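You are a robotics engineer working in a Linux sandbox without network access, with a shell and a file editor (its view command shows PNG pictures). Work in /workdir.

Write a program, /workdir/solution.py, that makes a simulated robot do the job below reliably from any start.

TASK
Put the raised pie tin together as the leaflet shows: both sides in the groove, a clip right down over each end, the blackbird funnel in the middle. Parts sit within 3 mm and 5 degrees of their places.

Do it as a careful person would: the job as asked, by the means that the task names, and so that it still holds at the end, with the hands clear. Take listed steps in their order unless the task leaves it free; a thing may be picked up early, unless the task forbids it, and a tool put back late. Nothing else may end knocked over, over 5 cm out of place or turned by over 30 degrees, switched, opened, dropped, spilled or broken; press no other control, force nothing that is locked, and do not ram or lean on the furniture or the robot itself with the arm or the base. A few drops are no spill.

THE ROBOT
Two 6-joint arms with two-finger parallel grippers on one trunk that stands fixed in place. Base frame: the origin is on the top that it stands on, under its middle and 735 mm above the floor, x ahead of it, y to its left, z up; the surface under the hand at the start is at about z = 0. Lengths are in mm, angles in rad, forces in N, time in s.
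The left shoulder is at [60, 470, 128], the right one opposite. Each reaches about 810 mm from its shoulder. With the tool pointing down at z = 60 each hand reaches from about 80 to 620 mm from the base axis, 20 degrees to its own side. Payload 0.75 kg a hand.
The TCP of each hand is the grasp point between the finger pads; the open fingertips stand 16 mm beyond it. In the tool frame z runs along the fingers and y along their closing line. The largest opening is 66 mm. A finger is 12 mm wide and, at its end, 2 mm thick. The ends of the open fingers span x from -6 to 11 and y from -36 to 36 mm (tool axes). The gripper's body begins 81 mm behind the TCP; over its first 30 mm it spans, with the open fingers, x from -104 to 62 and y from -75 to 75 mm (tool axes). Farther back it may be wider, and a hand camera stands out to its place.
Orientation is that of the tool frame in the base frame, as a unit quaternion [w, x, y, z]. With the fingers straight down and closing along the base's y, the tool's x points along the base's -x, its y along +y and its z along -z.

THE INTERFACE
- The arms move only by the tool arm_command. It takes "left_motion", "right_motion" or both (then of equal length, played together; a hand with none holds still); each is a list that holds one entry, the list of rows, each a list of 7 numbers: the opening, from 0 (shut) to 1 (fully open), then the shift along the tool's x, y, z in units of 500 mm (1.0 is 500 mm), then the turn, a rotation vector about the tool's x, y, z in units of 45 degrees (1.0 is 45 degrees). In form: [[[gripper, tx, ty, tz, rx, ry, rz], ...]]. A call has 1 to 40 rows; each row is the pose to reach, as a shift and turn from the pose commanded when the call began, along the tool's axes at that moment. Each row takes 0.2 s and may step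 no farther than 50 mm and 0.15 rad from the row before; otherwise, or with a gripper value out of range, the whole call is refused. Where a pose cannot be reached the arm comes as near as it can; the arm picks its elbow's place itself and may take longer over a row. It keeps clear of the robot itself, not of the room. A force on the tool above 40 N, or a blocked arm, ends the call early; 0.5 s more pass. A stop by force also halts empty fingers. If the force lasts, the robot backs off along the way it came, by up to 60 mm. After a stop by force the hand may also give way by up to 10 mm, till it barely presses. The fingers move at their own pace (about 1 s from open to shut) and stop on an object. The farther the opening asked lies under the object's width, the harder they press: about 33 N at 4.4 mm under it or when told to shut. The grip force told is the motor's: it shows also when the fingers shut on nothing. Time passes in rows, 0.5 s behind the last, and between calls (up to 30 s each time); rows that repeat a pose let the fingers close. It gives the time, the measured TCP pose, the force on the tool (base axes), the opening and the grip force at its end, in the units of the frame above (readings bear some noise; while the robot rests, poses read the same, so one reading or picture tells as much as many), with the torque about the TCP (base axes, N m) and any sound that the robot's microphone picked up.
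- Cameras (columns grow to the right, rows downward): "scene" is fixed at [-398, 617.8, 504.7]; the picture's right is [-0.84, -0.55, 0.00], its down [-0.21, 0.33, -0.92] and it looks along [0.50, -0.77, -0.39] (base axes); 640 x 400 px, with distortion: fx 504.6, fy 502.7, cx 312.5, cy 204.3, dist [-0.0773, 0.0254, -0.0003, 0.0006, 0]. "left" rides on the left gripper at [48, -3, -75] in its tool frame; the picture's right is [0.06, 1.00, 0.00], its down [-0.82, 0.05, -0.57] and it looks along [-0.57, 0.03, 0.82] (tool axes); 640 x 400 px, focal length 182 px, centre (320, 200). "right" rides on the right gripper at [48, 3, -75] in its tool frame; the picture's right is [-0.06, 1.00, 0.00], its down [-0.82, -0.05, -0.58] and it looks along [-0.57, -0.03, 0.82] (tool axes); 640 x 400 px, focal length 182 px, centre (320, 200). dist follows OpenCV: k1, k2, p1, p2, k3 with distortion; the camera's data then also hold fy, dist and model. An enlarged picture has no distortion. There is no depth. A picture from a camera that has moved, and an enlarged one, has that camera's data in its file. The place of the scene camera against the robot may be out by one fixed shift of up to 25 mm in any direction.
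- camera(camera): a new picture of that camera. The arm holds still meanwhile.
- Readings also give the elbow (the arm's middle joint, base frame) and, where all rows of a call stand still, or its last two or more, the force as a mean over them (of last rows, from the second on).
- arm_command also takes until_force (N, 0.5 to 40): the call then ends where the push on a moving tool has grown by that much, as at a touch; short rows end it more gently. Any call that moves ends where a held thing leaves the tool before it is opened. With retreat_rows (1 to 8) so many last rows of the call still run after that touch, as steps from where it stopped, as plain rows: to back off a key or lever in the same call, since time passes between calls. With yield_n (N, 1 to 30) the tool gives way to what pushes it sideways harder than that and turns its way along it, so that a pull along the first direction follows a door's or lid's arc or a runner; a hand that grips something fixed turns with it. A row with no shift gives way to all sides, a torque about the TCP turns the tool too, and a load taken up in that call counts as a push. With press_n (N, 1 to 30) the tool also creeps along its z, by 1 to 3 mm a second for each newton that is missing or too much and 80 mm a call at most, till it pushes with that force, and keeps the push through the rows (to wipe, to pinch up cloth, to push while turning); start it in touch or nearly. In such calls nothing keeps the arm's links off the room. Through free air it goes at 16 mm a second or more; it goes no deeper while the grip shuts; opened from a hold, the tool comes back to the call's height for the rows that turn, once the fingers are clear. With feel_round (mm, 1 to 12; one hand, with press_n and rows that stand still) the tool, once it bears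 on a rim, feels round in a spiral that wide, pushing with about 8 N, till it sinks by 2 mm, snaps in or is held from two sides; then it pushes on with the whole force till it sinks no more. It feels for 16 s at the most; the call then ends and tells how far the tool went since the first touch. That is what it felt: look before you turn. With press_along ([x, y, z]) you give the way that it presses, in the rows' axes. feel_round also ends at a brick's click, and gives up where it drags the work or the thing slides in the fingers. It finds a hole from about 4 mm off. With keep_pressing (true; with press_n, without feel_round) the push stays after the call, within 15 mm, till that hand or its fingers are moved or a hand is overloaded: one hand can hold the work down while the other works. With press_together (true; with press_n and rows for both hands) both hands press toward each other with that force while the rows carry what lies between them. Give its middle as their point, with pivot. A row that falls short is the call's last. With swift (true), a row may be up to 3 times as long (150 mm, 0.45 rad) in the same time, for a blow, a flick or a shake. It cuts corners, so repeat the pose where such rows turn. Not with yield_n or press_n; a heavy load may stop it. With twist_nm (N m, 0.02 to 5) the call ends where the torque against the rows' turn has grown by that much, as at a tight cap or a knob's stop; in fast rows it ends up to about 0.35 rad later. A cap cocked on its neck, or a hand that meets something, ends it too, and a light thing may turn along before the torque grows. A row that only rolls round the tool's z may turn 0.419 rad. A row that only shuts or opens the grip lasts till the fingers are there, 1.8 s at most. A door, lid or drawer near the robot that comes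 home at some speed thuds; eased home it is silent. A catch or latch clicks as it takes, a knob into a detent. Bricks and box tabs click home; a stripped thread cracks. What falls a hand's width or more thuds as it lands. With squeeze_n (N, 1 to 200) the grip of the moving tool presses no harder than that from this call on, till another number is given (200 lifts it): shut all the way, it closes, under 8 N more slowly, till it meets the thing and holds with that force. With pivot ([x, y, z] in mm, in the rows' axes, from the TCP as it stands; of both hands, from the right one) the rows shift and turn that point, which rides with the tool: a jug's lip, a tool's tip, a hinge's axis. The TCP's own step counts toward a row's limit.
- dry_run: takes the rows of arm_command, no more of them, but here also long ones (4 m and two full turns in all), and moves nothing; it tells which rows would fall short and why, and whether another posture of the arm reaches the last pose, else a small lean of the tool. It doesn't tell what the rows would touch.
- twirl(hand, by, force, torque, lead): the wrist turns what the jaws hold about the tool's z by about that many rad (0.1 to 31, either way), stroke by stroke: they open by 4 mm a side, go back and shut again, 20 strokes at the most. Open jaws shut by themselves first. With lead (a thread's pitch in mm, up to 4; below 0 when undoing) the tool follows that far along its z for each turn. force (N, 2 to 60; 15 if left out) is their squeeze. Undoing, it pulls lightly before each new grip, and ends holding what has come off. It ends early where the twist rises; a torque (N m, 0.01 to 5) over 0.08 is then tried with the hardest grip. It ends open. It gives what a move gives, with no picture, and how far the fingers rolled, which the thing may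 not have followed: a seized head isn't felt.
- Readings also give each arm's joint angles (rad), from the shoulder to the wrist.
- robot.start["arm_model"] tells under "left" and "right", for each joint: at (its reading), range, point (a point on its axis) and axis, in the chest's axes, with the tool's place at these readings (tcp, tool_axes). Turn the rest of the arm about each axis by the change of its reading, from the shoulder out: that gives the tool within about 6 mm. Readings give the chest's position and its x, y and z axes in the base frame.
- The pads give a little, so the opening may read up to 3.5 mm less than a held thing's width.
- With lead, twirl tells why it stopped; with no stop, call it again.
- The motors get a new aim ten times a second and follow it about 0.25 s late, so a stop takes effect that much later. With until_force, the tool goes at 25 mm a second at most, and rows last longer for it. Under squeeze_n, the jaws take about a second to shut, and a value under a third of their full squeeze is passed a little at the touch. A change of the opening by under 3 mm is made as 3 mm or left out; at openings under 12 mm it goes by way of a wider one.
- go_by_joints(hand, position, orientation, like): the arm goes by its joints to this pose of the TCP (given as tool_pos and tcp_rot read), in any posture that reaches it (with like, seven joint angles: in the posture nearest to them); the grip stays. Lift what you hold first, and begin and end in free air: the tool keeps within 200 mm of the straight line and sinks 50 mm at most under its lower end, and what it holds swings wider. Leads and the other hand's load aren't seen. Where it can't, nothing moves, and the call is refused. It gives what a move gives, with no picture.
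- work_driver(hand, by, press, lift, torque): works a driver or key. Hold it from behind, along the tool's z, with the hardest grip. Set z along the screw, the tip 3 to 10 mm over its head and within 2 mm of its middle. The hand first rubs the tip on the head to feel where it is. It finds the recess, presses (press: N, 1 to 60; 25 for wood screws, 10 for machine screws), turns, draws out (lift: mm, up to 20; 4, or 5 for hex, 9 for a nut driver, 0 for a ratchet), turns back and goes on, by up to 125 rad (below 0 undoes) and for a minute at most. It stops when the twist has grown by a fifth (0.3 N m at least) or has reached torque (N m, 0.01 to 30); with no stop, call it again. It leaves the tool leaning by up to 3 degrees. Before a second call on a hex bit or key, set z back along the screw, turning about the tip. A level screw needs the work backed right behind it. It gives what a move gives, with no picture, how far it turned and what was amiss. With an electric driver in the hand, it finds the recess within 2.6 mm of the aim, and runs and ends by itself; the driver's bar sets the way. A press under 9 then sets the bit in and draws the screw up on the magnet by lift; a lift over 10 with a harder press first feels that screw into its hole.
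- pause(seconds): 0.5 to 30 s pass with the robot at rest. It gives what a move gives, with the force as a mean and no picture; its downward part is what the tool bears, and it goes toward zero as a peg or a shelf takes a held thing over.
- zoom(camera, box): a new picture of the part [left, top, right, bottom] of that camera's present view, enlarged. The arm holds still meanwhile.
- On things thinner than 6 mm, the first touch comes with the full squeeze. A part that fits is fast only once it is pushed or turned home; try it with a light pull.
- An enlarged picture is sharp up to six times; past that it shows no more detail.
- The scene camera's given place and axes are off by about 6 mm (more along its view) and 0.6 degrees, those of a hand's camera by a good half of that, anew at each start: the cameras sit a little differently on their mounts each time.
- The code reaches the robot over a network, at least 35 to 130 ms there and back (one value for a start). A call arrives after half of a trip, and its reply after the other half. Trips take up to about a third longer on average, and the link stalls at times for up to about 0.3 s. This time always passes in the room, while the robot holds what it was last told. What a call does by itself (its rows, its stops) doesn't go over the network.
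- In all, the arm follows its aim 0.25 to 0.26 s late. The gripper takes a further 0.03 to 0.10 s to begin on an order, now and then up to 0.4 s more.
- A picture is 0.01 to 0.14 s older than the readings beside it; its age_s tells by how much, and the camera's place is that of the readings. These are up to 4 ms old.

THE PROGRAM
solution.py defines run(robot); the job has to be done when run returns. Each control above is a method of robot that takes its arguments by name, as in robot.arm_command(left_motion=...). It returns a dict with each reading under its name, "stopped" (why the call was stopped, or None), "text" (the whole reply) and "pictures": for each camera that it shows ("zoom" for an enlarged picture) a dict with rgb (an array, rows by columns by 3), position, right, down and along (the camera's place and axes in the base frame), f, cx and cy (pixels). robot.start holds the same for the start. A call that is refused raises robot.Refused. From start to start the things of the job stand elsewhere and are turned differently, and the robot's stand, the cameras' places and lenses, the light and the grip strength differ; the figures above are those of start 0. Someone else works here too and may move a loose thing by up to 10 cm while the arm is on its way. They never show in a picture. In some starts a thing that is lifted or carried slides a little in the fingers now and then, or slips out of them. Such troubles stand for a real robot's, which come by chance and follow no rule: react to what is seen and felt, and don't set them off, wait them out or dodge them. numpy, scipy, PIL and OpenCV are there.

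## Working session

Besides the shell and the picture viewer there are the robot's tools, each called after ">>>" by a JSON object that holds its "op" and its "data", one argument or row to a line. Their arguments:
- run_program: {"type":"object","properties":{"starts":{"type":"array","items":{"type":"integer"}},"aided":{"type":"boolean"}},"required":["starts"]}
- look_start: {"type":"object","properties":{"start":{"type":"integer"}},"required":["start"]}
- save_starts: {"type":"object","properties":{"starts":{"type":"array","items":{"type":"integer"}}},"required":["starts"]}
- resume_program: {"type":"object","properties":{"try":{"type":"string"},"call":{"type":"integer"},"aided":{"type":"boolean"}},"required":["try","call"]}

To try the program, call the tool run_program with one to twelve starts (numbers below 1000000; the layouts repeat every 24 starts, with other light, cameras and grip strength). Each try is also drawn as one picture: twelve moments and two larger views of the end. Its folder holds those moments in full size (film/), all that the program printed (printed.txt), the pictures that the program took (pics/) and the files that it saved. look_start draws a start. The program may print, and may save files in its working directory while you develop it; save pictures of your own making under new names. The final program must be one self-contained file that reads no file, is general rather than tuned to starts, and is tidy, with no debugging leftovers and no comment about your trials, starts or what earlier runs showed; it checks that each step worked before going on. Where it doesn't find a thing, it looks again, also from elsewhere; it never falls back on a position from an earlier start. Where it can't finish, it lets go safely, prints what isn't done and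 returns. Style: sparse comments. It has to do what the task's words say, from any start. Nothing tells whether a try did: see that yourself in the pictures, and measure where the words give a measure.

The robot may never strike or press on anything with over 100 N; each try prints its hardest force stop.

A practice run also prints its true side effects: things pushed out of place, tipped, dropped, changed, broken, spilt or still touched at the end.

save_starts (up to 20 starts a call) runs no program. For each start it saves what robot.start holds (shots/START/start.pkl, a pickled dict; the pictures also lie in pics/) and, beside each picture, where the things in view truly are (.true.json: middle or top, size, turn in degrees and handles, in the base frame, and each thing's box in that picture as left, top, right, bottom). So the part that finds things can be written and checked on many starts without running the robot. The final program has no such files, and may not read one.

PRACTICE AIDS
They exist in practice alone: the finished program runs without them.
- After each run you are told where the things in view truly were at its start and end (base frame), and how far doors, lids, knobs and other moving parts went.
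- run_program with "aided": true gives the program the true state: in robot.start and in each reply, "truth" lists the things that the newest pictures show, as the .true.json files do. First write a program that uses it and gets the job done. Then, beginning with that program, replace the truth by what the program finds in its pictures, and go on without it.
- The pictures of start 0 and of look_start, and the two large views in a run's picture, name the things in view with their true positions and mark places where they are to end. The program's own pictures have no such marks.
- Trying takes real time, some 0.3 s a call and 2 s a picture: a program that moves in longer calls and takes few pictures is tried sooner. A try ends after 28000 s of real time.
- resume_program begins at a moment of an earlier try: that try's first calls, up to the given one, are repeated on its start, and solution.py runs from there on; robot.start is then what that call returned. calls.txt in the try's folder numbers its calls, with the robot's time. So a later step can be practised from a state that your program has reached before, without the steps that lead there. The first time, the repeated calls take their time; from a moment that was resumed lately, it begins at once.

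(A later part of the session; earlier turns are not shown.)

```bash
cd /workdir && cat src/p6.py src/p7.py
```

```text
# ---------------------------------------------------------------- scene

class Scene:
    """What the robot knows of the things on the table, and how pictures add to it."""

    def __init__(self, robot):
        self.robot, self.graph, self.rng = robot, Graph(), np.random.default_rng(0)
        self.hands = [Hand(robot, name, self.graph) for name in ("left", "right")]
        self.things = [Thing(name, body, self.graph) for name, body in (
            ("base", BASE), ("clip holder", HOLDER), ("side", SIDE), ("side", SIDE), ("leaflet", LEAFLET),
            ("funnel", FUNNEL), ("clip", CLIP), ("clip", CLIP))]
        self.base, self.holder, _, _, self.leaflet, self.funnel, *self.clips = self.things
        self.room, self.beak_known = np.array([[-200, -600, 0], [590, 600, 1000.0]]), False

    def other(self, hand):
        return self.hands[hand is self.hands[0]]

    def solids(self, *without):
        return [(t.body, t.pose()) for t in self.things if t.known() and t not in without] + [(POLE, np.eye(4))]

    def shoot(self, hand, points=None):
        """A picture from a hand, enlarged around the given points."""
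        if points is not None:
            corner, size = framing(apply(inverse(hand.tool() @ hand.mount.pose()), points))
            if size[0] < 0.8 * FRAME[0]:
                reply = self.robot.zoom(camera=hand.name, box=[int(v) for v in (*corner, *(corner + size))])
                return Picture(hand, self.other(hand), reply["pictures"]["zoom"])
        picture = Picture(hand, self.other(hand), self.robot.camera(camera=hand.name)["pictures"][hand.name])
        if hand.width > FULL_OPENING - 1:
            self.record(picture, picture.chain[:-1], self.match(picture, FINGERTIPS, picture.chain[:-1], []))
        return picture

    def match(self, picture, body, chain, blockers):
        T, covariance = self.graph.predict(picture.chain, chain)
        return Match(picture, body, T, covariance + np.diag(spread(0.3, 0.1) ** 2), blockers, self.rng)

    def match_thing(self, picture, thing):
        to_camera = inverse(picture.pose())
        blockers = picture.robot() + [(body, to_camera @ T) for body, T in self.solids(thing)]
        return self.match(picture, thing.body, thing.chain(), blockers)

    def record(self, picture, chain, match):
        if match.good:
            self.graph.sightings.append((picture.chain, chain, match))
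            self.graph.solve()
        return match.good

    def sight(self, picture, thing, earlier=()):
        """Whether the picture shows the thing at or near its pose; None if it can't tell.
        If it isn't quite there, the earlier pictures of the same state are fitted again."""
        match = self.match_thing(picture, thing)
        if not match.in_view:
            return None
        if found := self.follow_up(picture, thing, match):
            shifted, guess = found
            thing.loosen(*guess)
            self.record(picture, thing.chain(), shifted)
            for old in earlier:
                self.record(old, thing.chain(), self.match_thing(old, thing))
            return True
        if match.surprise < 4.5 and self.record(picture, thing.chain(), match):
            return True
        return False if len(match.edges) >= 30 and match.share < 0.45 else None

    def follow_up(self, picture, thing, match):
        """A clearly better match, with its guess, if the thing has shifted or slid down in the fingers."""
        guesses, options = [(5, 5)] if match.share < 0.8 or match.surprise > 4.5 else [], []
        if thing.parent and match.share < 0.55:
            guesses += [(12, 12)] + [(5, 5, drop) for drop in (12, 24, 36) if isinstance(thing.parent, Hand)]
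        for guess in guesses:
            before = thing.link
            thing.loosen(*guess)
            shifted = self.match_thing(picture, thing)
            thing.link = before
            self.graph.drop_last()
            convincing = shifted.good and (shifted.count >= 55 or shifted.count >= 28 and shifted.share > 0.72)
            if convincing and shifted.share > match.share + (-0.02 if match.surprise > 4.5 else 0.18):
                options.append((shifted, guess))
        return max(options, key=lambda option: option[0].count * option[0].share ** 3, default=None)

    def face_beak(self, picture):
        """Finds which way the funnel is turned, from a close picture of its beak."""
        score, T = likely_poses(BEAK, [picture], around(self.funnel, 25), 0.5, 1)[0]
        self.beak_known = score > 0.45
        if self.beak_known:
            self.funnel.put(None, T, 3, 5)
            self.sight(picture, self.funnel)

    def confirm(self, thing, pictures):
        """Fits a newly found thing in all pictures; keeps that only if most of them show it."""
        before, waiting, seen = len(self.graph.sightings), list(pictures), 0
        while waiting:
            matches = [(self.match_thing(p, thing), p) for p in waiting]
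            waiting = [p for match, p in matches if match.in_view]
            match, picture = max(matches, key=lambda pair: pair[0].good * pair[0].count * pair[0].share ** 4)
            if not self.record(picture, thing.chain(), match):
                break
            waiting.remove(picture)
            seen += 1
        if seen and seen >= len(waiting) / 2:
            return True
        del self.graph.sightings[before:]
        self.graph.solve()
        return False

    def locate(self, thing, pictures, region=WORKSPACE):
        """Searches the pictures for a thing that stands on the table; if it isn't found, its pose stays."""
        before, thing.link = thing.link, None
        taken = self.solids() + [hand.bodies()[-1] for hand in self.hands]
        for score, T in likely_poses(LOOKS[thing.body], pictures, region):
            crowded = np.any([body.clearances(apply(inverse(B) @ T, thing.body.points)) < 6 for body, B in taken], 0)
            if score > LEAST_SCORE[thing.body] and crowded.mean() < 0.25:
                if thing in (self.base, self.holder) and thing.last is not None and (inverse(thing.last) @ T)[0, 0] < 0:
                    T = T @ pose(R=rot_z(np.pi))
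                thing.put(None, T, *((12, 8) if thing is self.base else (4, 5)))
                if thing in (self.leaflet, self.funnel) or self.confirm(thing, pictures):
                    thing.last = T
                    self.beak_known &= thing is not self.funnel
                    return True
        thing.link = before
        return False

    def review(self, picture):
        """Checks all things against a whole picture, and looks nearby for any that has left its place."""
        for thing in self.things:
            if thing.known() and len(thing.body.edges) and (thing is not self.funnel or self.beak_known):
                if self.sight(picture, thing) is False and thing.parent is None:
                    self.locate(thing, [picture], around(thing, 120))


# ---------------------------------------------------------------- planning

ROOF = 130.0
TRAVEL_GAP = 18.0


def raised(T, height):
    return pose(height * Z) @ T


def backed(T, height=ROOF):
    """A tool pose drawn back along its fingers till their tips are at this height."""
    return T @ pose(min(0, (apply(T, 16 * Z)[2] - height) / max(-T[2, 2], 0.5)) * Z)


def stance(hand, position, yaw, pitch):
    """Joints for a pose that is mirrored between the hands; angles in degrees."""
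    R = rot_z(-hand.side * yaw * DEG) @ rot_y(pitch * DEG) @ DOWN
    return hand.backward(pose(np.multiply(position, [1, hand.side, 1]), R))


def home(hand):
    return stance(hand, (255, 440, 245), 6, 0)


def reachable(hand, poses, jump=0.6):
    """Joints for a row of tool poses, or None if one is out of reach or the wrist flips."""
    path = []
    for T in poses:
        path.append(hand.joints(T))
        if path[-1] is None or np.abs(path[-1] - path[-2:][0]).max() > jump:
            return None
    return path


def straight(hand, start, goal, give=0):
    """Joints along a line; the goal may lean by so many degrees to come within reach."""
    axis = unit(np.cross(goal[:3, 3] - hand.shoulder, Z))
    for lean in sorted(range(-give, give + 1), key=abs):
        end = pose(goal[:3, 3], turn(lean * DEG * axis) @ goal[:3, :3])
        if hand.joints(end) is not None:
            count = int(distance(start, end) / 12 + np.linalg.norm(to_twist(inverse(start) @ end)[3:]) / 0.1) + 1
            poses = [between(start, end, (k + 1) / count) for k in range(count)]
            return reachable(hand, [T for T in poses if hand.joints(T) is not None])
    return None


def strain(path):
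    """A cost for joints that come near their limits or stretch the arm."""
    q = np.array(path)
    stretch = (UPPER_ARM + FOREARM) * (np.cos((LOWEST[2] - BEND) / 2) - np.cos((q[:, 2] - BEND) / 2))
    return 30 / (min(stretch.min(), 200 * (q - LOWEST).min(), 200 * (HIGHEST - q).min()) + 2)


def find_way(start, goal, scale, rounds, rng, free, bounds=None):
    """Free states from start to goal, by two random trees and short cuts, or None."""
    low, high = np.minimum(start, goal) - 0.45 * scale, np.maximum(start, goal) + 0.45 * scale
    for axis, limits in (bounds or {}).items():
        low[axis], high[axis] = limits

    def leg(a, b):
        return list(np.linspace(a, b, int(20 * np.linalg.norm((b - a) / scale)) + 2)[1:])

    def grow(tree, target):
        way = min(tree, key=lambda way: np.linalg.norm((way[-1] - target) / scale))
        tree.append(way + list(itertools.takewhile(free, leg(way[-1], target))))
        return tree[-1][-1]

    trees = [[[start]], [[goal]]]
    for k in range(rounds):
        reached = grow(trees[k % 2], rng.uniform(low, high) if k else goal)
        if np.array_equal(grow(trees[1 - k % 2], reached), reached):
            way = trees[0][-1] + trees[1][-1][-2::-1]
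            for _ in range(40 if k else 0):
                a, b = np.sort(rng.choice(len(way), 2, replace=False))
                if all(free(state) for state in leg(way[a], way[b])[:-1]):
                    way[a + 1:b + 1] = leg(way[a], way[b])
            return way
    return None


class Space:
    """The room that a hand has, with what it holds; bare, it leaves out the load and the other arm."""

    def __init__(self, scene, hand, without=(), bare=False):
        self.hand, self.rng, self.room = hand, scene.rng, scene.room
        self.solids = scene.solids(hand.held, *without)
        self.other = scene.other(hand).bodies()[-1 if bare else 0:]
        self.load = [(hand.held.body, hand.held.link.pose())] if hand.held and not bare else []

    def clearance(self, q, opening=None, floor=0.0):
        parts = self.hand.bodies(q, opening)
        load = [(body, parts[2][1] @ T) for body, T in self.load]
        points = np.vstack([apply(T, body.corners) for body, T in load + parts[:6]])
        lowest = points[:-len(LIMBS[1].corners), 2].min() - floor
        return min(lowest, (points - self.room[0]).min(), (self.room[1] - points).min(), gap(parts[:6], self.solids),
                   gap(load, self.solids + self.other) - 10, gap(load, parts[5:]),
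                   gap(parts[:4], [parts[5], (KEEP_OUT, parts[6][1])]) + 4, gap(parts[:6], self.other) - 20)

    def test(self, goal, floor, least):
        """A test of joints for their distance from things, which may be less near the start and the goal."""
        ends = [(self.hand.forward(self.hand.q), self.clearance(self.hand.q, floor=floor)),
                (self.hand.forward(goal), max(self.clearance(goal, floor=floor), -4))]

        def free(q):
            return q is not None and self.clearance(q, floor=floor) >= min(
                least, *(clear - 2 + 0.1 * distance(self.hand.forward(q), end) for end, clear in ends))
        return free

    def route(self, goal, rounds=200, gaps=(TRAVEL_GAP, 9, 2)):
        """A path that stays above everything loose, or None."""
        for least in gaps:
            free = self.test(goal, 0 if self.load else ROOF - TRAVEL_GAP - 5, least)
            way = find_way(self.hand.q, goal, np.array([1, 1.2, 1.6, 3, 2.5, 4]), rounds, self.rng,
                           lambda q: np.array_equal(q, q.clip(LOWEST - 0.05, HIGHEST + 0.05)) and free(q))
            if way is not None:
                return way
        return None

    def carry(self, goal):
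        """A path that keeps the load upright, and low if it can, or None."""
        hand, grasp = self.hand, inverse(self.load[0][1])
        ends = [hand.tool(q) @ self.load[0][1] for q in (hand.q, goal)]
        start, end = (np.array([*T[:3, 3], heading(T)]) for T in ends)
        rolled = goal - hand.q
        end[3] += 2 * np.pi * round((rolled[0] - rolled[5] + start[3] - end[3]) / (2 * np.pi))

        def joints(state):
            return hand.joints(pose(state[:3], rot_z(state[3])) @ grasp)

        for headroom, least in ((20, TRAVEL_GAP), (20, 11), (135, TRAVEL_GAP), (135, 6)):
            free = self.test(goal, 0, least)
            way = find_way(start, end, np.array([400, 400, 250, 4]), 150, self.rng,
                           lambda state: free(joints(state)), {2: (36, max(start[2], end[2], 30) + headroom)})
            if way is not None:
                return [joints(state) for state in way[:-1]] + [goal]
        return self.route(goal)


class Handling:
    """How one kind of part is taken, where it belongs on the base and how well it has to sit there."""

    def __init__(self, grips, leans, places, points, entry, lift, openings, widths, push, play, limits, aside=0.0, bite=(0, 0, 0)):
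        self.grasps = [(pose(point, rot_z(yaw * DEG) @ DOWN @ rot_y(lean * DEG)) @ inverse(pose(bite)), cost + (lean / 25) ** 2)
                       for point, yaw, cost in grips for lean in np.unique([leans, np.negative(leans)])]
        self.places, self.points, self.lift, self.aside = places, np.array(points, float), lift, aside
        self.entry, self.hover, self.widths, self.push = entry, entry + 24, widths, push
        self.play, self.limits, (self.approach, self.release) = play, limits, openings

    def staging(self, place):
        return raised(place, self.hover) @ pose(self.aside * Y)

    def taking(self, hand, T, grasp):
        return reachable(hand, [backed(T @ grasp), T @ grasp, raised(T @ grasp, self.lift)], 1.5)

    def giving(self, hand, T, grasp):
        return reachable(hand, [backed(T @ grasp), T @ grasp, raised(T @ grasp, self.hover),
                                raised(self.staging(T) @ grasp, 4)], 1.5)


def wall_point(angle):
    return WALL_RADIUS * rot_z(angle * DEG) @ Y + [0, -ARC_CENTRE, SIDE_HEIGHT - 3]


def turned(position):
    return [pose(position, rot_z(angle)) for angle in (0, np.pi)]


# Each place lists the poses that fill it.
HANDLING = {
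    FUNNEL: Handling([((0, 0, 38), yaw, 0) for yaw in range(0, 360, 15)], (0, 10, 20, 30, 40),
                     [turned(ISLAND_TOP * Z)], [(0, 0, 0)], entry=6, lift=26, openings=(58, 52),
                     widths=(26, 36), push=8, play=((0.4, 0.4, 0.3), (0.3, 0.3, 3)), limits=(2.2, 3.0)),
    SIDE: Handling([(wall_point(a), a + flip, abs(a) / 10) for a in range(-45, 46, 15) for flip in (0, 180)],
                   (0, 8, 16, 24, 32), [[T] for T in turned(GROOVE_FLOOR * Z)],
                   [(-75, 8, 0), (0, 48, 0), (75, 8, 0)], entry=7, lift=23, openings=(24, 14),
                   widths=(0.5, 6), push=9, play=((1.3, 0.7, 0.2), (0.2, 0.2, 1.0)), limits=(2.2, 1.3), aside=30),
    CLIP: Handling([((0, 0, 62), yaw, 0) for yaw in (0, 180)] + [((0, 0, 65), yaw, 1.5) for yaw in (90, 270)],
                   (0, 8, 16, 24, 30, 36, 42, 48),
                   [turned((x, 0, GROOVE_FLOOR + SIDE_HEIGHT - SLOT_DEPTH)) for x in (-CLIP_PLACE, CLIP_PLACE)],
                   [(0, 0, 0)], entry=SLOT_DEPTH, lift=66, openings=(32, 28),
                   widths=(6, 18), push=22, play=((1.0, 0.8, 0.8), (1, 1.2, 1.2)), limits=(2.0, 3.5), bite=(3, 0, 4)),
}


def giving_cost(space, handling, give):
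    tight = min(space.clearance(q, handling.release) for q in give)
    return 6 / (tight + 1) if tight > 0.5 else np.inf


def plan_transfer(scene, thing, start, goals, failed=()):
    """The best (cost, hand, grasp) to bring a thing from one pose to any of some others."""
    handling, options = HANDLING[thing.body], []
    for hand, (grasp, cost) in itertools.product(scene.hands, handling.grasps):
        take = handling.taking(hand, start, grasp)
        for give in filter(None, (handling.giving(hand, T, grasp) for T in goals if take)):
            total = cost + strain(take + give) + 0.2 * np.abs(take[1] - give[1]) @ [4, 2, 2, 1, 1, 1]
            total += 3 * sum(hand is other and grasp is tried for other, tried in failed)
            options.append((total, hand, grasp, take, give))
    best = np.inf, None, None
    for total, hand, grasp, take, give in sorted(options, key=lambda option: option[0]):
        if total > best[0]:
            break
        space = Space(scene, hand, [thing], bare=True)
        clear = min(space.clearance(q, opening) - margin for q, opening, margin
                    in zip(take, (FULL_OPENING, handling.approach, handling.approach), (5, 0, 0)))
        if clear > 3 and (total := total + 12 / clear + giving_cost(space, handling, give)) < best[0]:
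            best = total, hand, grasp
    return best


def plan_delivery(scene, hand, parent, places):
    """The one of these places on a parent that the hand can best bring its load to, or None."""
    handling, grasp = HANDLING[hand.held.body], inverse(hand.held.link.pose())
    space, best, least = Space(scene, hand, bare=True), None, np.inf
    for place in places:
        give = handling.giving(hand, frame(parent) @ place, grasp)
        if give and (cost := strain(give) + giving_cost(space, handling, give)) < least:
            best, least = place, cost
    return best


def resting_places(scene, thing, goals):
    """Where a thing can be put down meanwhile, as (parent, places); from there it can go on to one of the goals."""
    if thing.body is CLIP:
        for blade in BLADES:
            if not any(clip.parent is scene.holder and distance(clip.link.pose(), blade) < 20 for clip in scene.clips):
                yield scene.holder, turned(blade[:3, 3])
        return
    solids = scene.solids(thing) + [hand.bodies()[-1] for hand in scene.hands]
    for _ in range(250):
        T = pose([*scene.rng.uniform((120, -350), (360, 350)), 0], rot_z(scene.rng.uniform(0, 2 * np.pi)))
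        if gap([(thing.body, T), (thing.body, HANDLING[thing.body].staging(T))], solids) > 30:
            if not goals or plan_transfer(scene, thing, T, goals)[0] < 9:
                yield None, [T]


def doubt(covariance, points):
    """The largest standard deviation among a body's points."""
    moves = np.array([adjoint(pose(-point))[:3] for point in points])
    return np.sqrt(np.einsum("nij,jk,nik->n", moves, covariance, moves).max())


def viewpoints(scene, hand, target):
    """Joints from which a hand's camera looks at the target, between its fingers or past them."""
    yield hand.q
    for azimuth, slope, reach, slant in itertools.product(range(0, 360, 20), (22, 35, 50), (230, 330, 450), (12, 45)):
        facing = rot_z((azimuth + scene.rng.uniform(0, 20)) * DEG)
        eye = target - reach * facing @ rot_y(slope * DEG) @ X
        R = facing @ rot_y((slope + slant - 90) * DEG) @ DOWN
        q = hand.joints(pose(eye - R @ hand.mount.pose()[:3, 3], R))
        if q is not None:
            yield q


def foresee(scene, hand, q, things, focus):
    """The equations that a picture from these joints should give."""
    chain = [Stance(hand, q), hand.drift, hand.mount]
    to_camera = inverse(chain_pose(chain))
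    corner, size = framing(apply(to_camera, focus))
    f, rows = FOCUS * FRAME[0] / size[0], [np.zeros((1, len(scene.graph.covariance)))]
    robot = hand.bodies(q)[:2] + scene.other(hand).bodies()

    def covers(points):
        pixels = points[:, :2] / np.maximum(points[:, 2:], 1) * FOCUS + FRAME / 2 - corner
        return ((pixels > 0) & (pixels < size)).all(1)

    for thing in things:
        T, slopes = scene.graph.relative(chain, thing.chain())
        edges = visible_edges(thing.body, T, [(b, to_camera @ B) for b, B in robot + scene.solids(thing)], covers)
        if len(edges) >= 20:
            points, _, J = edge_geometry(edges, T, f)
            weights = 0.6 * edge_weights(f / points[:, 2])
            rows.append(condense(J, 0 * weights, weights, model_doubt(thing.body, edges, T))[0] @ slopes)
    return np.vstack(rows)


def plan_view(scene, hand, origin, thing, points, things, focus, avoid=()):
    """A path to where a picture tells most about the thing's points, as seen from the origin."""
    space, graph, options = Space(scene, hand), scene.graph, []
    J = graph.relative(origin.chain(), thing.chain())[1]
    spread_out = graph.covariance @ J.T
    for q in viewpoints(scene, hand, focus.mean(0)):
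        fresh = all(distance(hand.forward(q), hand.forward(old)) > 50 for old in avoid)
        if fresh and space.clearance(q, floor=ROOF - 25) > 22:
            H = foresee(scene, hand, q, things, focus)
            gained = H @ spread_out
            left = J @ spread_out - gained.T @ np.linalg.solve(H @ graph.covariance @ H.T + np.eye(len(H)), gained)
            options.append((doubt(left, points) * (1 + 0.03 * np.abs(q - hand.q).sum()), q))
    for _, q in sorted(options, key=lambda option: option[0])[:6]:
        path = space.route(q, 40, [TRAVEL_GAP])
        if path is not None:
            return path
    return None
```

```bash
cd /workdir && cat src/p2.py src/p4.py
```

```text
# ---------------------------------------------------------------- shapes

BRIGHT, ON_TABLE, DARK, WARM, RIDGE, STEP = range(6)
EDGE = np.dtype([("point", float, 3), ("tangent", float, 3), ("outward", float, 3),
                 ("faces", float, (2, 3)), ("kind", int), ("outline", bool)])


def creases(corners, spacing):
    """Points along a convex piece's edges, with their direction and the two faces that meet there."""
    hull = ConvexHull(corners)
    for face, neighbours in enumerate(hull.neighbors):
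        for k, other in enumerate(neighbours):
            faces = hull.equations[[face, other], :3]
            if other > face and faces[0] @ faces[1] < 0.99999:
                a, b = hull.points[np.delete(hull.simplices[face], k)]
                count = max(1, round(np.linalg.norm(b - a) / spacing))
                for share in (np.arange(count) + 0.5) / count:
                    yield a + share * (b - a), unit(b - a), faces


def outline(corners, kind, spacing, keep=lambda point: True, outermost=True):
    """Edges that show where they bound a convex piece; the outermost must bound the whole body too."""
    return [(point, tangent, unit(faces.sum(0)), faces, kind, outermost)
            for point, tangent, faces in creases(corners, spacing) if keep(point)]


def line(points, outward, kind, facing=None):
    """A fixed edge; with facing, it shows only from that side."""
    points = np.asarray(points, float)
    outward = np.broadcast_to(outward, points.shape)
    faces = [(Z, -Z)] * len(points) if facing is None else [(n, 0 * n) for n in facing]
    return [(p, t, o, f, kind, False)
            for p, t, o, f in zip(points, unit(np.gradient(points, axis=0)), outward, faces)]


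def box(xs, ys, zs):
    return np.array(list(itertools.product(xs, ys, zs)), float)


def circle(count):
    angles = np.arange(count) * 2 * np.pi / count
    return np.stack([np.cos(angles), np.sin(angles), 0 * angles], 1)


def lathe(profile, count=20):
    return np.vstack([radius * circle(count) + z * Z for z, radius in profile])


class Body:
    """Convex pieces, for clearance and hiding, and the edges that a camera can fit, true to the given error."""

    def __init__(self, pieces, edges=(), spacing=14, least_share=0.65, error=0.12):
        planes = [np.unique(ConvexHull(p).equations.round(4), axis=0) for p in pieces]
        self.planes = np.vstack(planes)
        self.firsts = np.cumsum([0] + [len(p) for p in planes[:-1]])
        self.corners = np.vstack(pieces)
        points = np.vstack([self.corners] + [[c[0] for c in creases(p, spacing)] for p in pieces])
        self.points = points[np.unique((points / 5).round(), axis=0, return_index=True)[1]]
        self.centre = (self.corners.min(0) + self.corners.max(0)) / 2
        self.radius = np.linalg.norm(self.corners - self.centre, axis=1).max()
        self.edges, self.least_share, self.error = np.array(list(edges), EDGE), least_share, error

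    def clearances(self, points):
        heights = points @ self.planes[:, :3].T + self.planes[:, 3]
        return np.maximum.reduceat(heights, self.firsts, axis=1).min(1)

    def clearance(self, points):
        return self.clearances(points[np.linalg.norm(points - self.centre, axis=1) < self.radius + FAR]).min(initial=FAR)

    def hides(self, eye, points, margin=0.0, beyond=-2.0):
        """Which lines of sight meet the body, up to so far beyond their points."""
        start = self.planes[:, :3] @ eye + self.planes[:, 3] - margin
        closing = (eye - points) @ self.planes[:, :3].T
        crossing = start / np.where(np.abs(closing) < 1e-9, 1e-9, closing)
        enter = np.maximum.reduceat(np.where(closing > -1e-9, crossing, 0), self.firsts, axis=1)
        leave = np.minimum.reduceat(np.where(closing > -1e-9, np.inf, crossing), self.firsts, axis=1)
        end = 1 + beyond / np.linalg.norm(eye - points, axis=1)
        return (np.maximum(enter, 0) < np.minimum(leave, end[:, None])).any(1)


FAR = 50.0


def gap(these, those):
    """The least clearance between two lists of (body, pose), up to FAR."""
    least = FAR
    for (a, A), (b, B) in itertools.product(these, those):
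        if np.linalg.norm(apply(A, a.centre) - apply(B, b.centre)) < a.radius + b.radius + least:
            T = inverse(B) @ A
            least = min(least, b.clearance(apply(T, a.points)), a.clearance(apply(inverse(T), b.points)))
    return least


ARC_CENTRE, WALL_RADIUS, PLATE_RADIUS = 42.67, 90.6, 109.1
GROOVE_FLOOR, ISLAND_TOP, RING_TOP = 4.0, 11.0, 17.0
SIDE_HEIGHT, FLANGE_END, CLIP_PLACE = 75.0, 102.0, 90.0
SLOT_DEPTH, CLIP_HEIGHT, BLADE_TOP = 50.0, 68.0, 66.0
BLADES = [pose((x, 0, BLADE_TOP - SLOT_DEPTH)) for x in (30, -30)]


def arc(radius, z, count, share=1.0):
    """One of the two curves of the tin's oval, and its outward directions."""
    angles = np.arccos(ARC_CENTRE / radius) * share * np.linspace(-1, 1, count)
    outward = np.stack([np.sin(angles), np.cos(angles), 0 * angles], 1)
    return radius * outward + [0, -ARC_CENTRE, z], outward


def oval(radius, heights, count=11):
    half = np.vstack([arc(radius, z, count)[0] for z in heights])
    return np.vstack([half, half * [-1, -1, 1]])


def make_base():
    points, outward = arc(PLATE_RADIUS, 3.7, 70, 0.98)
    edges = [e for flip in ([1, 1, 1], [-1, -1, 1]) for e in line(points * flip, outward * flip, ON_TABLE)]
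    return Body([oval(PLATE_RADIUS, (0, GROOVE_FLOOR)), oval(96.5, (1, ISLAND_TOP)),
                 lathe([(1, 20.3), (RING_TOP, 20.3)], 10)], edges, least_share=0.8)


def make_side():
    inner, outer = (arc(WALL_RADIUS + d, 0, 11, s)[0] for d, s in ((-1.1, 1), (1.1, 0.975)))
    sections = [np.vstack([inner[k:k + 2], outer[k:k + 2]]) for k in range(10)]
    edges = line(arc(WALL_RADIUS, SIDE_HEIGHT - 0.2, 56, 0.94)[0], Z, RIDGE)
    heights = np.arange(5, 72, 6)
    for s in (-1, 1):
        sections += [box((79 * s, FLANGE_END * s), (0, 2.4), (0,)), box((99 * s, FLANGE_END * s), (0, 4.8), (0,))]
        edges += outline(np.vstack([sections[-1], sections[-1] + SIDE_HEIGHT * Z]), STEP, 6, lambda p: 3 < p[2] < 72)
        for offset, z, kind in ((0.8, 1.2, STEP), (0.6, 2.5, RIDGE)):
            foot, outward = arc(WALL_RADIUS + offset * s, z, 18, 0.92)
            edges += line(foot, -Z, kind, facing=s * outward - 0.2 * Z)
        along = s * np.arange(83, 99, 2.5)
        edges += line([(x, 1.0, SIDE_HEIGHT - 0.2) for x in along], Z, RIDGE)
        for y, normal in ((0, -Y), (2.4, Y)):
            edges += line([(x, y, 0) for x in along[::2]], -Z, STEP, facing=[normal - 0.2 * Z] * 4)
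        edges += line([(s * 79, 0, z) for z in heights], X, STEP, facing=[-Y] * len(heights))
    return Body([np.vstack([p, p + SIDE_HEIGHT * Z]) for p in sections], edges, least_share=0.55, error=0.3)


def make_funnel():
    trunk = lathe([(0, 16.2), (30, 16.5), (45, 16), (56, 13.5), (70, 9.8)])
    head = lathe([(69, 9.8), (77, 10), (83, 9.7), (89, 7.5), (91.5, 3)], 12)
    edges = outline(trunk, DARK, 4, lambda p: 15 < p[2] < 69) + outline(head, DARK, 3, lambda p: 70 < p[2] < 89)
    edges += outline(trunk, STEP, 4, lambda p: 1 < p[2] < 11)
    for z, outward, kind in ((0, -Z, STEP), (12, Z, BRIGHT)):
        edges += line(16.2 * circle(32) + z * Z, outward, kind, facing=circle(32) - 0.03 * Z)
    beak = [apply(pose(root, turn(lean * DEG * X)), lathe([(0, 3.1), (length, 0.4)], 12))
            for root, lean, length in (((0, -0.2, 91.9), 7.5, 10.8), ((0, 5, 90.4), -37, 11.9))]
    eye = lathe([(-0.8, 0.7), (0, 1.8), (0.8, 0.7)], 8)[:, [2, 0, 1]]
    for piece in beak + [eye + [x, 1.1, 82] for x in (-10, 10)]:
        edges += outline(piece, WARM, 1.4, outermost=False)
    return Body([trunk, head, *beak], edges, least_share=0.52, error=0.25)


def make_clip():
    def prism(section):
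        return np.array([(x, y, z) for x in (-4.5, 4.5) for y, z in section], float)

    half = [(5.4, SLOT_DEPTH), (8, 56.5), (8, 63), (6, 66.5), (2.5, CLIP_HEIGHT)]
    pieces = [prism([(s * y, z) for y, z in half for s in (-1, 1)])]
    prong = [(5, 0), (6.9, 0), (5.4, SLOT_DEPTH), (2.8, SLOT_DEPTH), (2.8, 6)]
    pieces += [prism([(s * y, z) for y, z in prong]) for s in (-1, 1)]
    return Body(pieces, [e for p in pieces for e in outline(p, WARM, 2.5)], spacing=8, error=0.3)


def make_holder():
    plate = box((-55, 55), (-25, 25), (0, 10))
    blades = [box((x - 8, x + 8), (-2.4, 2.4), (1, BLADE_TOP)) for x in (-30, 30)]
    return Body([plate, *blades], outline(plate, WARM, 4))


def make_finger(s):
    """The finger on side s of the tool's y, with its pad at y = 0."""
    sections = [((-1.5, 8), 2, 16), ((-6, 11), 7, 0), ((-14, 21), 31, -42), ((-16, 24), 36, -81)]
    return Body([np.vstack([box(xs, (0, s * thickness), (z,)) for xs, thickness, z in sections])], spacing=9)


def make_fingertips():
    """The outline of the fully open fingers as their own camera sees it."""
    edges = []
    for s in (-1, 1):
        for a, b, outward in FINGER_LINES:
            edges += line(np.linspace(a, b, 8) * [1, s, 1], np.multiply(outward, [1, s, 1]), DARK)
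    return Body([box((-1, 1), (-1, 1), (-200, -199))], edges)


FINGER_LINES = [((7, 33.05, 16), (-0.5, 33.05, 16), (0, -1, 1)),
                ((-2, 33.3, 14), (-5.5, 33.6, -4), (-1, -1, 0)),
                ((9.2, 35.5, 14), (16.8, 47, -19), (1, 0, 0))]

BASE, SIDE, FUNNEL, CLIP, HOLDER = make_base(), make_side(), make_funnel(), make_clip(), make_holder()
LEAFLET = Body([np.vstack([box((-210, 210), (-97, 97), (0,)), box((-210, 210), (36, 46), (265,))])], spacing=30)
FINGERS, FINGERTIPS = {s: make_finger(s) for s in (-1, 1)}, make_fingertips()
PALM = Body([box((-38, 38), (-75, 75), (-111, -81)), box((-106, -30), (-25, 25), (-152, -102)),
             box((-34, 34), (-34, 34), (-228, -111))], spacing=20)
LENS = Body([box((34, 62), (-16, 16), (-95, -66))])
LIMBS = [Body([box((-32, 32), (-36, 36), (-20, 310))], spacing=35),
         Body([box((-16, 16), (-36, 36), (-20, 316)), box((-16, 90), (-36, 36), (275, 320))], spacing=35)]
POLE = Body([lathe([(0, 48), (95, 48)], 10), lathe([(90, 36), (135, 30)], 8),
             np.vstack([lathe([(100, 24)], 8), lathe([(700, 24)], 8) - 170 * X])], spacing=30)
PEDESTAL = Body([lathe([(0, 108), (16, 108)], 8), lathe([(0, 76), (160, 70)], 8),
                 box((-190, -60), (-55, 55), (0, 75))], spacing=30)
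KEEP_OUT = Body([lathe([(0, 132), (82, 132)], 16), lathe([(0, 78), (155, 78)], 10)], spacing=30)


# ---------------------------------------------------------------- vision

FOCUS, FRAME = 181.5, np.array([640, 400])


def ramp(value, low, high):
    return np.clip((value - low) / (high - low), 0, 1)


def warmth(colours):
    return (colours[..., 0] - colours[..., 2]) / (colours[..., 0] + colours[..., 2] + 0.2)


def framing(points):
    """The part of a hand camera's view that holds these points, given in its frame, with a margin."""
    pixels = (points[:, :2] / np.maximum(points[:, 2:], 20) * FOCUS + FRAME / 2).clip(0, FRAME)
    margin = 6 + 10 * FOCUS / max(np.median(points[:, 2]), 50)
    size = FRAME * np.clip(((np.ptp(pixels, axis=0) + 2 * margin) / FRAME).max(), 1 / 6, 1)
    return ((pixels.min(0) + pixels.max(0) - size) / 2).clip(0, FRAME - size), size


class Picture:
    """A hand camera's picture, with colours relative to the table top's."""

    def __init__(self, hand, other, data):
        rgb = data["rgb"].astype(np.float32)
        self.hand, self.f, self.features = hand, data["f"], None
        self.size = np.array(rgb.shape[1::-1])
        self.centre = np.array([data["cx"], data["cy"]]) - 0.5
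        r, g, b = rgb[::4, ::4].reshape(-1, 3).T
        blue = (b > 1.2 * r) & (g > 1.07 * r) & (b > 0.97 * g) & (b > 50)
        if blue.mean() > 0.05:
            tint = np.median([r[blue], g[blue], b[blue]], axis=1)
            hand.tint = tint if self.f < 250 else hand.tint * tint[1] / hand.tint[1]
        self.colours = rgb / hand.tint.astype(np.float32)
        self.chain = hand.chain() + [hand.mount]
        self.own = [(body, inverse(hand.tool()) @ T) for body, T in hand.bodies()[:2]]
        self.others = other.bodies() + hand.bodies()[4:]

    def pose(self):
        return chain_pose(self.chain)

    def project(self, points):
        return points[..., :2] / np.maximum(points[..., 2:], 1) * self.f + self.centre

    def covers(self, points):
        pixels = self.project(points)
        return (points[..., 2] > 15) & ((pixels > 3) & (pixels < self.size - 4)).all(-1)

    def robot(self):
        """The robot's parts in the camera's frame."""
        to_camera, from_tool = inverse(self.pose()), inverse(self.hand.mount.pose())
        return [(b, from_tool @ T) for b, T in self.own] + [(b, to_camera @ T) for b, T in self.others]


def visible_edges(body, T, blockers, covers):
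    """The edges of a body that a camera sees; all poses are in the camera's frame."""
    eye = inverse(T)[:3, 3]
    facing = np.einsum("nkj,nj->nk", body.edges["faces"], eye - body.edges["point"]) > 0
    edges = body.edges[(facing[:, 0] != facing[:, 1]) & covers(apply(T, body.edges["point"]))]
    sight = unit(edges["point"] - eye)
    edges = edges[np.linalg.norm(np.cross(sight, edges["tangent"]), axis=1) > 0.2]
    outside = edges["point"] + 0.4 * edges["outward"] * edges["outline"][:, None]
    edges = edges[~body.hides(eye, outside, -0.2, np.where(edges["outline"], 1000.0, -2.5))]
    middle = apply(T, body.centre)
    for blocker, B in blockers:
        centre = apply(B, blocker.centre)
        share = np.clip(centre @ middle / (middle @ middle), 0, 1)
        if len(edges) and np.linalg.norm(centre - share * middle) < blocker.radius + body.radius:
            back = inverse(B)
            edges = edges[~blocker.hides(back[:3, 3], apply(back @ T, edges["point"]), 1.0, -4.0)]
    return edges


def edge_geometry(edges, T, f):
    """Each edge point in the camera's frame, its outward direction in the picture, and how far
    it moves that way, in pixels, with a twist of the body."""
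    R, points = T[:3, :3], apply(T, edges["point"])
    across = np.cross(points, edges["tangent"] @ R.T)
    across *= np.where(((edges["outward"] @ R.T) * across).sum(1) < 0, -1, 1)[:, None]
    across /= np.linalg.norm(across[:, :2], axis=1, keepdims=True) + 1e-9
    slope = across * (f / np.maximum(points[:, 2:], 1)) @ R
    return points, across[:, :2], np.hstack([slope, np.cross(edges["point"], slope)])


def edge_response(picture, edges, pixels, normals, offsets, grain, scale):
    """How strongly, and how clearly, each edge shows at offsets of half a grain along its normal."""
    spots = pixels[:, None] + offsets[:, None] * normals[:, None]
    aside = grain * normals[:, None, ::-1] * [1, -1]
    colours = sum(cv2.remap(picture.colours, (spots + k * aside).astype(np.float32), None, cv2.INTER_LINEAR,
                            borderMode=cv2.BORDER_REPLICATE) for k in (-1, 0, 1)) / 3
    kind = edges["kind"][:, None]
    value = np.select([kind == DARK, kind == WARM], [-colours.mean(-1), warmth(colours)], colours[..., 0])
    response = -6 * gaussian_filter1d(value, 2, order=1, mode="nearest")
    slopes = 6 * gaussian_filter1d(colours, 2, axis=1, order=1, mode="nearest")
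    response = np.where(kind == STEP, np.hypot(slopes.mean(-1), 3 * slopes.std(-1)), response)
    level = np.where(kind == WARM, 0.4, np.abs(gaussian_filter1d(value, 5, mode="nearest")) + 0.15)

    def beside(profiles, millimetres):
        shift = np.sign(millimetres) * (np.abs(millimetres) * 2 * scale / grain + 3).round().astype(int)
        return np.take_along_axis(profiles, (np.arange(len(offsets)) + shift[:, None]).clip(0, len(offsets) - 1), 1)

    smooth = gaussian_filter1d(value, 1.5, mode="nearest")
    height = np.where(kind == RIDGE, 2 * (smooth - np.maximum(beside(smooth, -1), beside(smooth, 1))), response)
    clarity = np.tanh(np.maximum(height, 0) / level / 0.4)
    clarity *= np.where(kind == ON_TABLE, ramp(beside(warmth(colours), 4), 0.2, 0.1), 1)
    crest = gaussian_filter1d(value, max(1.5, 1.3 * np.median(scale) / grain), mode="nearest")
    return np.where(kind == RIDGE, crest, response), clarity


def edge_weights(scale):
    return 1 / (0.35 ** 2 + (0.15 * scale) ** 2) / max(1, len(scale) / 25)


def model_doubt(body, edges, T):
    """The covariance of the twist by which errors of the model and of the readings mislead a fit."""
    middle = edges["point"].mean(0)
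    sight, levers = middle - inverse(T)[:3, 3], edges["point"] - middle
    zoom, *turning = (body.error / (1 + np.linalg.norm(np.cross(levers, axis), axis=1).max())
                      for axis in (unit(sight), X, Y, Z))
    twists = np.column_stack([adjoint(inverse(T)) * spread(0.1, 0.045), np.append(zoom * sight, np.zeros(3)),
                              adjoint(pose(middle)) * spread(body.error, np.degrees(turning))])
    return twists @ twists.T


def condense(J, misses, weights, floor):
    """Turns many edges into six weighted equations that are no surer than a floor."""
    Q, R = np.linalg.qr(J * np.sqrt(weights)[:, None])
    whiten = np.linalg.inv(np.linalg.cholesky(np.eye(6) + R @ floor @ R.T))
    return whiten @ R, -whiten @ Q.T @ (misses * np.sqrt(weights))


class Match:
    """A body's pose in a camera's frame, from its edges and a Gaussian expectation."""

    def __init__(self, picture, body, T, covariance, blockers, rng):
        self.T, self.count, self.share = T, 0, 0.0
        self.fresh, self.in_view, self.good = True, False, False
        for stage in range(7):
            if stage in (0, 3):
                edges = visible_edges(body, self.T, blockers, picture.covers)
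                if len(edges) < 14:
                    return
            if stage == 0:
                doubt = covariance + model_doubt(body, edges, T)
                prior, step = np.linalg.inv(doubt), np.zeros(6)
            points, normals, J = edge_geometry(edges, self.T, picture.f)
            scale = picture.f / np.maximum(points[:, 2], 15)
            grain = max(0.7, 0.25 * np.median(scale))
            reach = min(3 * np.sqrt(((J @ doubt) * J).sum(1).max()), 90 * grain)
            if stage == 0:
                least_share = body.least_share * (0.75 if reach < 4 * np.median(scale) else 1)
            offsets = np.arange(-(n := int(2 * reach / grain) + 14), n + 1) * grain / 2
            response, score = edge_response(picture, edges, picture.project(points), normals, offsets, grain, scale)
            move, window = np.zeros(6), max(2 * grain, reach / 5)
            if reach > 3 * grain:
                move = self.search(score, J, doubt, prior, step, grain, window, rng)
            found, clarity = self.peaks(response, score, offsets, J @ move, window)
            for width in np.geomspace(window, max(grain, window / 3), 4):
                weight = clarity * edge_weights(scale) / (1 + ((found - J @ move) / width) ** 2) ** 2
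                information = J.T @ (J * weight[:, None])
                move = np.linalg.solve(information + prior, J.T @ (weight * found) - prior @ step)
            step = step + move
            self.T, doubt = T @ from_twist(step), doubt * 0.2
        left = found - J @ move
        agreeing = (np.abs(left) < np.maximum(0.9, 0.45 * scale)) & (clarity > 0.3)
        self.count, self.share = agreeing.sum(), agreeing.mean()
        self.in_view, self.good = True, self.count >= 12 and self.share > least_share
        self.surprise = np.sqrt(step @ prior @ step)
        self.edges, self.agreeing, self.left = edges, agreeing, left
        self.weights, self.miss = condense(J, left, weight, model_doubt(body, edges, self.T))

    @staticmethod
    def search(score, J, doubt, prior, step, grain, window, rng):
        """The likeliest of many random moves."""
        tolerant = cv2.dilate(score.astype(np.float32), np.ones((1, 2 * int(window / grain) + 1), np.uint8))
        moves = rng.standard_normal((1500, 6)) @ np.linalg.cholesky(doubt).T * rng.uniform(0, 1.5, (1500, 1))
        columns = (moves @ J.T * 2 / grain + score.shape[1] / 2).astype(int).clip(0, score.shape[1] - 1)
        support = tolerant[np.arange(len(J)), columns].mean(1)
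        return moves[np.argmax(60 * support - 0.5 * (((moves + step) @ prior) * (moves + step)).sum(1))]

    @staticmethod
    def peaks(response, score, offsets, expected, window):
        before, here, after = response[:, :-2], response[:, 1:-1], response[:, 2:]
        nearness = np.exp(-0.5 * ((offsets[1:-1] - expected[:, None]) / window) ** 2)
        merit = score[:, 1:-1] * ((here >= before) & (here > after)) * (nearness > 0.05)
        best = np.arange(len(merit)), (merit * nearness).argmax(1)
        bend = np.minimum(before[best] - 2 * here[best] + after[best], -1e-9)
        fine = np.clip((before[best] - after[best]) / (2 * bend), -0.5, 0.5) * (offsets[1] - offsets[0])
        return offsets[1:-1][best[1]] + fine, merit[best]
```

```bash
cd /workdir && cat src/p5.py; cat dev/stub.py; cat dev/devrun.py; cat dev/tr.sh; cat dev/ev.py; ls runs
```

```text
# ---------------------------------------------------------------- search

WORKSPACE = np.array([[-150, -540], [660, 540]])


def around(thing, reach):
    return thing.pose()[:2, 3] + [[-reach], [reach]]


def strip(xs, ys):
    return box(xs, ys, (0,))[:, :2]


def both_arcs(radius, count):
    half = arc(radius, 0, count)[0][:, :2]
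    return np.vstack([half, -half])


def board(xs, z):
    return strip(xs, (-97 + 0.52 * z,))


# What a body looks like from above: (feature, height, points, weight).
LOOKS = {
    BASE: [("pale", 4, np.vstack([both_arcs(103, 10), both_arcs(75, 5)]), 0.5),
           ("pale", 4, both_arcs(118, 14), -0.5)],
    SIDE: [("ridge", 75, np.vstack([arc(WALL_RADIUS, 0, 20)[0][:, :2], strip((-98, -89, 89, 98), (0,))]), 0.9),
           ("ridge", 75, np.vstack([arc(WALL_RADIUS + d, 0, 8, 0.85)[0][:, :2] for d in (-11, 11)]), -0.3),
           ("pale", 75, np.vstack([arc(WALL_RADIUS + d, 0, 6, 0.85)[0][:, :2] for d in (-12, 12)]), -0.15)],
    HOLDER: [("pale", 10, strip(np.linspace(-49, 49, 7), (-19, 19)), 0.4),
             ("pale", 8, np.vstack([strip(np.linspace(-48, 48, 5), (-35, 35)), strip((-65, 65), (-18, 0, 18))]), -0.35),
             ("yellow", 76, strip((-30, 30), (0,)), 0.25)],
    FUNNEL: [("yellow", 97, strip((0,), (0,)), 0.4), ("dark", 50, 36 * circle(10)[:, :2], -0.24)]
    + [("dark", z, strip((0,), (0,)), 0.12) for z in (30, 50, 70)],
    LEAFLET: [("pale", z, board(np.linspace(-200, 200, 9), z), 0.15) for z in (20, 70)]
    + [("pale", z, board((-222, 222), z), -0.15) for z in (20, 70)]
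    + [("pale", 0, strip(np.linspace(-200, 200, 9), (-112,)), -0.4)],
}
BEAK = [("yellow", 93.5, np.vstack([strip((-1.6, 1.6), (-0.5, 6.8)), strip((0,), (-2, 5.5))]), 0.3),
        ("yellow", 96, strip((0,), (-0.8, 9.1)), 0.15), ("yellow", 98, strip((0,), (-1.2, 10.6)), 0.1),
        ("yellow", 82.3, strip((-10.4, 10.4), (0, 2)), 0.15),
        ("yellow", 93, np.vstack([strip((-4.8, 4.8), (-2, 2, 6, 10)), strip((0,), (-5.5,))]), -0.3)]
LEAST_SCORE = {BASE: 0.5, SIDE: 0.5, HOLDER: 0.45, FUNNEL: 0.35, LEAFLET: 0.74}


def features(picture):
    """Maps from -1 (absent) to 1 (present) over a whole picture, and where the robot isn't in the way."""
    colours = picture.colours
    warm, red = warmth(colours), cv2.GaussianBlur(colours[..., 0], (0, 0), 0.6)
    background = cv2.morphologyEx(red, cv2.MORPH_OPEN, np.ones((5, 5)))
    maps = {"pale": ramp(warm, 0.07, 0.15) * ramp(red, 0.5, 0.8),
            "ridge": ramp((red - background) / (background + 0.2), 0.05, 0.35),
            "yellow": ramp(warm, 0.36, 0.5),
            "table": ramp(colours[..., 2] / (colours[..., 1] + 0.01), 0.82, 0.92),
            "dark": ramp(colours[..., 2], 0.7, 0.45)}
    pixels = np.stack(np.meshgrid(*(np.arange(4, n, 8) for n in picture.size)), -1)
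    rays = np.dstack([(pixels - picture.centre) / picture.f, np.ones(pixels.shape[:2])]).reshape(-1, 3)
    hidden = np.zeros(len(rays), bool)
    for body, T in picture.robot():
        back = inverse(T)
        hidden |= body.hides(back[:3, 3], apply(back, 500 * rays), 2.0)
    free = cv2.resize(1.0 - hidden.reshape(pixels.shape[:2]), tuple(picture.size), interpolation=cv2.INTER_NEAREST)
    return {name: (2 * m - 1).astype(np.float32) for name, m in maps.items()}, free.astype(np.float32)


def top_view(pictures, name, z, grid):
    """A feature on a level plane, averaged over the pictures."""
    total = weights = 0
    for picture in pictures:
        picture.features = picture.features or features(picture)
        maps, free = picture.features
        eye = picture.pose()
        points = apply(inverse(eye), np.dstack([grid, np.full(grid.shape[:2], z)]))
        pixels = picture.project(points).astype(np.float32)
        steepness = (eye[2, 3] - z) / np.linalg.norm(points, axis=-1)
        weight = cv2.remap(free, pixels, None, cv2.INTER_NEAREST) * (points[..., 2] > 15) * ramp(steepness, 0.3, 0.6)
        image = maps[name]
        if name in ("ridge", "yellow"):
            image = cv2.dilate(image, np.ones((3, 3)))
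        total, weights = total + weight * cv2.remap(image, pixels, None, cv2.INTER_LINEAR), weights + weight
    return (total / (weights + 0.2)).astype(np.float32)


def room_edge(pictures, side):
    """How far the arms may go to one side: a wall may stand just beyond the table's end."""
    ys = np.arange(578, 700, 4.0)
    grid = np.stack(np.meshgrid(np.arange(200, 320, 10.0), side * ys, indexing="ij"), -1)
    table = np.median(top_view(pictures, "table", 0, grid), 0) > 0.1
    return side * (ys[np.argmin([*table[:-1], False])] + 22)


def likely_poses(look, pictures, region, cell=3.0, count=8):
    """The best (score, pose) of something that stands on the table."""
    border = int(max(np.linalg.norm(points, axis=1).max() for _, _, points, _ in look) / cell) + 1
    xs, ys = (np.arange(low - border * cell, high + border * cell, cell) for low, high in region.T)
    grid = np.stack(np.meshgrid(xs, ys, indexing="ij"), -1)
    layers = [(top_view(pictures, name, z, grid), points, weight) for name, z, points, weight in look]
    n, m = len(xs) - 2 * border, len(ys) - 2 * border
    best, yaws = np.full((n, m), -1.0), np.zeros((n, m))
    for yaw in np.arange(0, 360, 3) * DEG:
        score = 0
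        for layer, points, weight in layers:
            cells = (points @ rot_z(yaw)[:2, :2].T / cell).round().astype(int) + border
            score = score + weight / len(cells) * sum(layer[i:i + n, j:j + m] for i, j in cells)
        yaws[score > best] = yaw
        best = np.maximum(best, score)
    best, found = cv2.GaussianBlur(best, (0, 0), 0.7), []
    for _ in range(count):
        i, j = np.unravel_index(best.argmax(), best.shape)
        found.append((best[i, j], pose([*grid[i + border, j + border], 0], rot_z(yaws[i, j]))))
        best[max(0, i - 10):i + 11, max(0, j - 10):j + 11] = -1
    return found
import sys;sys.path[:0]=['/workdir/dev']
from devrun import run
"""solution.py for development: logs calls, draws every match."""
import sys,os,traceback,time; os.environ['OPENBLAS_NUM_THREADS']='1'; sys.path[:0]=['/workdir','/workdir/dev']
import pie,numpy as np,cv2
from wrap import Log
from off import draw
np.set_printoptions(precision=1,suppress=True,linewidth=170)
def run(robot,main=None):
    r=Log(robot);os.makedirs('fits',exist_ok=True);f=open('trace.txt','w');t0=time.time()
    notes=[]
    def rep(*w): print(f'{r.n:3}',*w,*notes[-6:],file=f,flush=True);notes.clear()
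    pie.report=rep
    mt=pie.Scene.match_thing;fits=[]
    names={id(v):k for k,v in vars(pie).items() if isinstance(v,pie.Body)};names.update({id(v):f'FINGERS[{k}]' for k,v in pie.FINGERS.items()});names.update({id(v):f'LIMBS[{k}]' for k,v in enumerate(pie.LIMBS)})
    def match_thing(s,p,t):
        m=mt(s,p,t)
        if m.in_view and r.n>16:
            T,C=s.graph.predict(p.chain,t.chain());I=pie.inverse(p.pose())
            bl=[(names[id(b)],B) for b,B in p.robot()+[(b,I@B) for b,B in s.solids(t)]]
            fits.append((r.n,t.name,m.T,m.edges['point'],m.agreeing,m.good,m.surprise,(names[id(t.body)],T,C,bl,p.hand.tint)))
            if t.name!='base' or m.share<.85: notes.append(f'{t.name[:2]}{m.count}/{len(m.edges)}s{m.surprise:.0f}')
        return m
    pie.Scene.match_thing=match_thing
    lk=pie.Job.look
    def look(job,hand,things,*a):
        seen=lk(job,hand,things,*a);tr=r.log[-1][2].get('truth')
        if tr:
            def err(t):
                T=t.pose();c=pie.apply(T,{'base':(0,0,8.5),'funnel':(0,0,46),'clip':(0,0,34),'side':(0,24.5,37.5)}.get(t.name,(0,0,33)))
                k=[e for e in tr if t.name in e['name'] and ('holder' in e['name'])==('holder' in t.name)]
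                if not k: return None
                e=min(k,key=lambda e:np.linalg.norm(c-e['centre']));return np.r_[c-e['centre'],(pie.heading(T)/pie.DEG-e['yaw']+90)%180-90],e['tilt']
            es=[(t.name,err(t)) for t in things[:2]]
            print('    err',*(f'{n}{e[0]}t{e[1]}' for n,e in es if e is not None),file=f,flush=True)
        return seen
    pie.Job.look=look
    try: (main or pie.run)(r)
    except Exception: traceback.print_exc(file=f);print(traceback.format_exc().splitlines()[-1])
    finally:
        pie.Scene.match_thing=mt;pie.Job.look=lk
        r.save();import pickle;pickle.dump(fits,open('fits.pkl','wb'));os.rmdir('fits');rep('real',round(time.time()-t0),'cpu',round(time.process_time()),{k:(len(v),round(sum(v))) for k,v in r.t.items()})
#!/bin/sh
# tr.sh RUN from to
awk -v a=${2:-0} -v b=${3:-9999} '$1+0>=a && $1+0<=b && $1 ~ /^[0-9]+$/' /workdir/runs/$1*/trace.txt | grep -v -e ' sigma' | sed 's/   */ /g; s/look //; s/True/T/g; s/False/F/g; s/ [a-z]*\( holder\)\?:None//g; s/clip holder/holder/' | awk '$2=="settle"{print $1,$2,$3;next}{print}' | cut -c1-160
"""ev.py RUN: true offsets of the parts from their places, from the last truth that shows each with the base"""
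import sys,glob,pickle,numpy as np
def offsets(tr):
    b=[e for e in tr if 'base' in e['name']]
    if not b: return {}
    b=b[0];a=np.radians(b['yaw']);R=np.array([[np.cos(a),np.sin(a)],[-np.sin(a),np.cos(a)]]);o={}
    for e in tr:
        p=R@(np.array(e['centre'][:2])-b['centre'][:2]);z=e['centre'][2];y=(e['yaw']-b['yaw']+90)%180-90
        if 'funnel' in e['name']: k,n='F',(0,0,57)
        elif 'side' in e['name']: k,n='S'+'+-'[int(p[1]<0)],(0,24.5*np.sign(p[1]),41.6)
        elif 'copper' in e['name']: k,n='C'+'+-'[int(p[0]<0)],(90*np.sign(p[0]),0,63)
        else: continue
        d=np.r_[p,z]-n
        if np.linalg.norm(d)<12: o[k]=(d,y,e['tilt'])
    return o
def show(o): return ' '.join(f"{k}({v[0][0]:.1f},{v[0][1]:.1f},{v[0][2]:.0f}|{v[1]:.0f},{v[2]:.0f})" for k,v in sorted(o.items()))
if __name__=='__main__':
  for pre in sys.argv[1:]:
    for d in sorted(glob.glob(f'/workdir/runs/{pre}*')):
        L=pickle.load(open(d+'/log.pkl','rb'));o={}
        for f,k,r in L:
            if r.get('truth'): o.update(offsets(r['truth']))
        print(d.split('start')[-1].rjust(3),show(o))
002_start1
004_start17
005_start17
006_start17
007_start17
007_start2
007_start9
008_start2
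009_start2
009_start5
010_start2
011_start0
011_start22
011_start8
012_start24
012_start25
012_start26
012_start27
012_start28
012_start29
012_start30
012_start31
012_start32
012_start33
012_start34
012_start35
013_start36
013_start37
013_start38
013_start39
013_start40
013_start41
013_start42
013_start43
013_start44
013_start45
013_start46
013_start47
014_start2
015_start16
015_start2
015_start9
016_start2
017_start0
017_start1
017_start3
017_start4
017_start5
017_start6
018_start2
019_start10
019_start11
019_start12
019_start13
019_start14
019_start15
019_start17
019_start18
019_start20
019_start23
019_start7
019_start8
020_start13
020_start17
020_start20
021_start12
021_start14
021_start15
021_start18
021_start23
021_start49
021_start5
021_start50
021_start52
021_start57
021_start58
021_start69
022_start14
022_start49
022_start5
022_start50
022_start51
022_start52
022_start54
022_start59
022_start64
022_start67
022_start69
022_start70
r014_start2
rp
```

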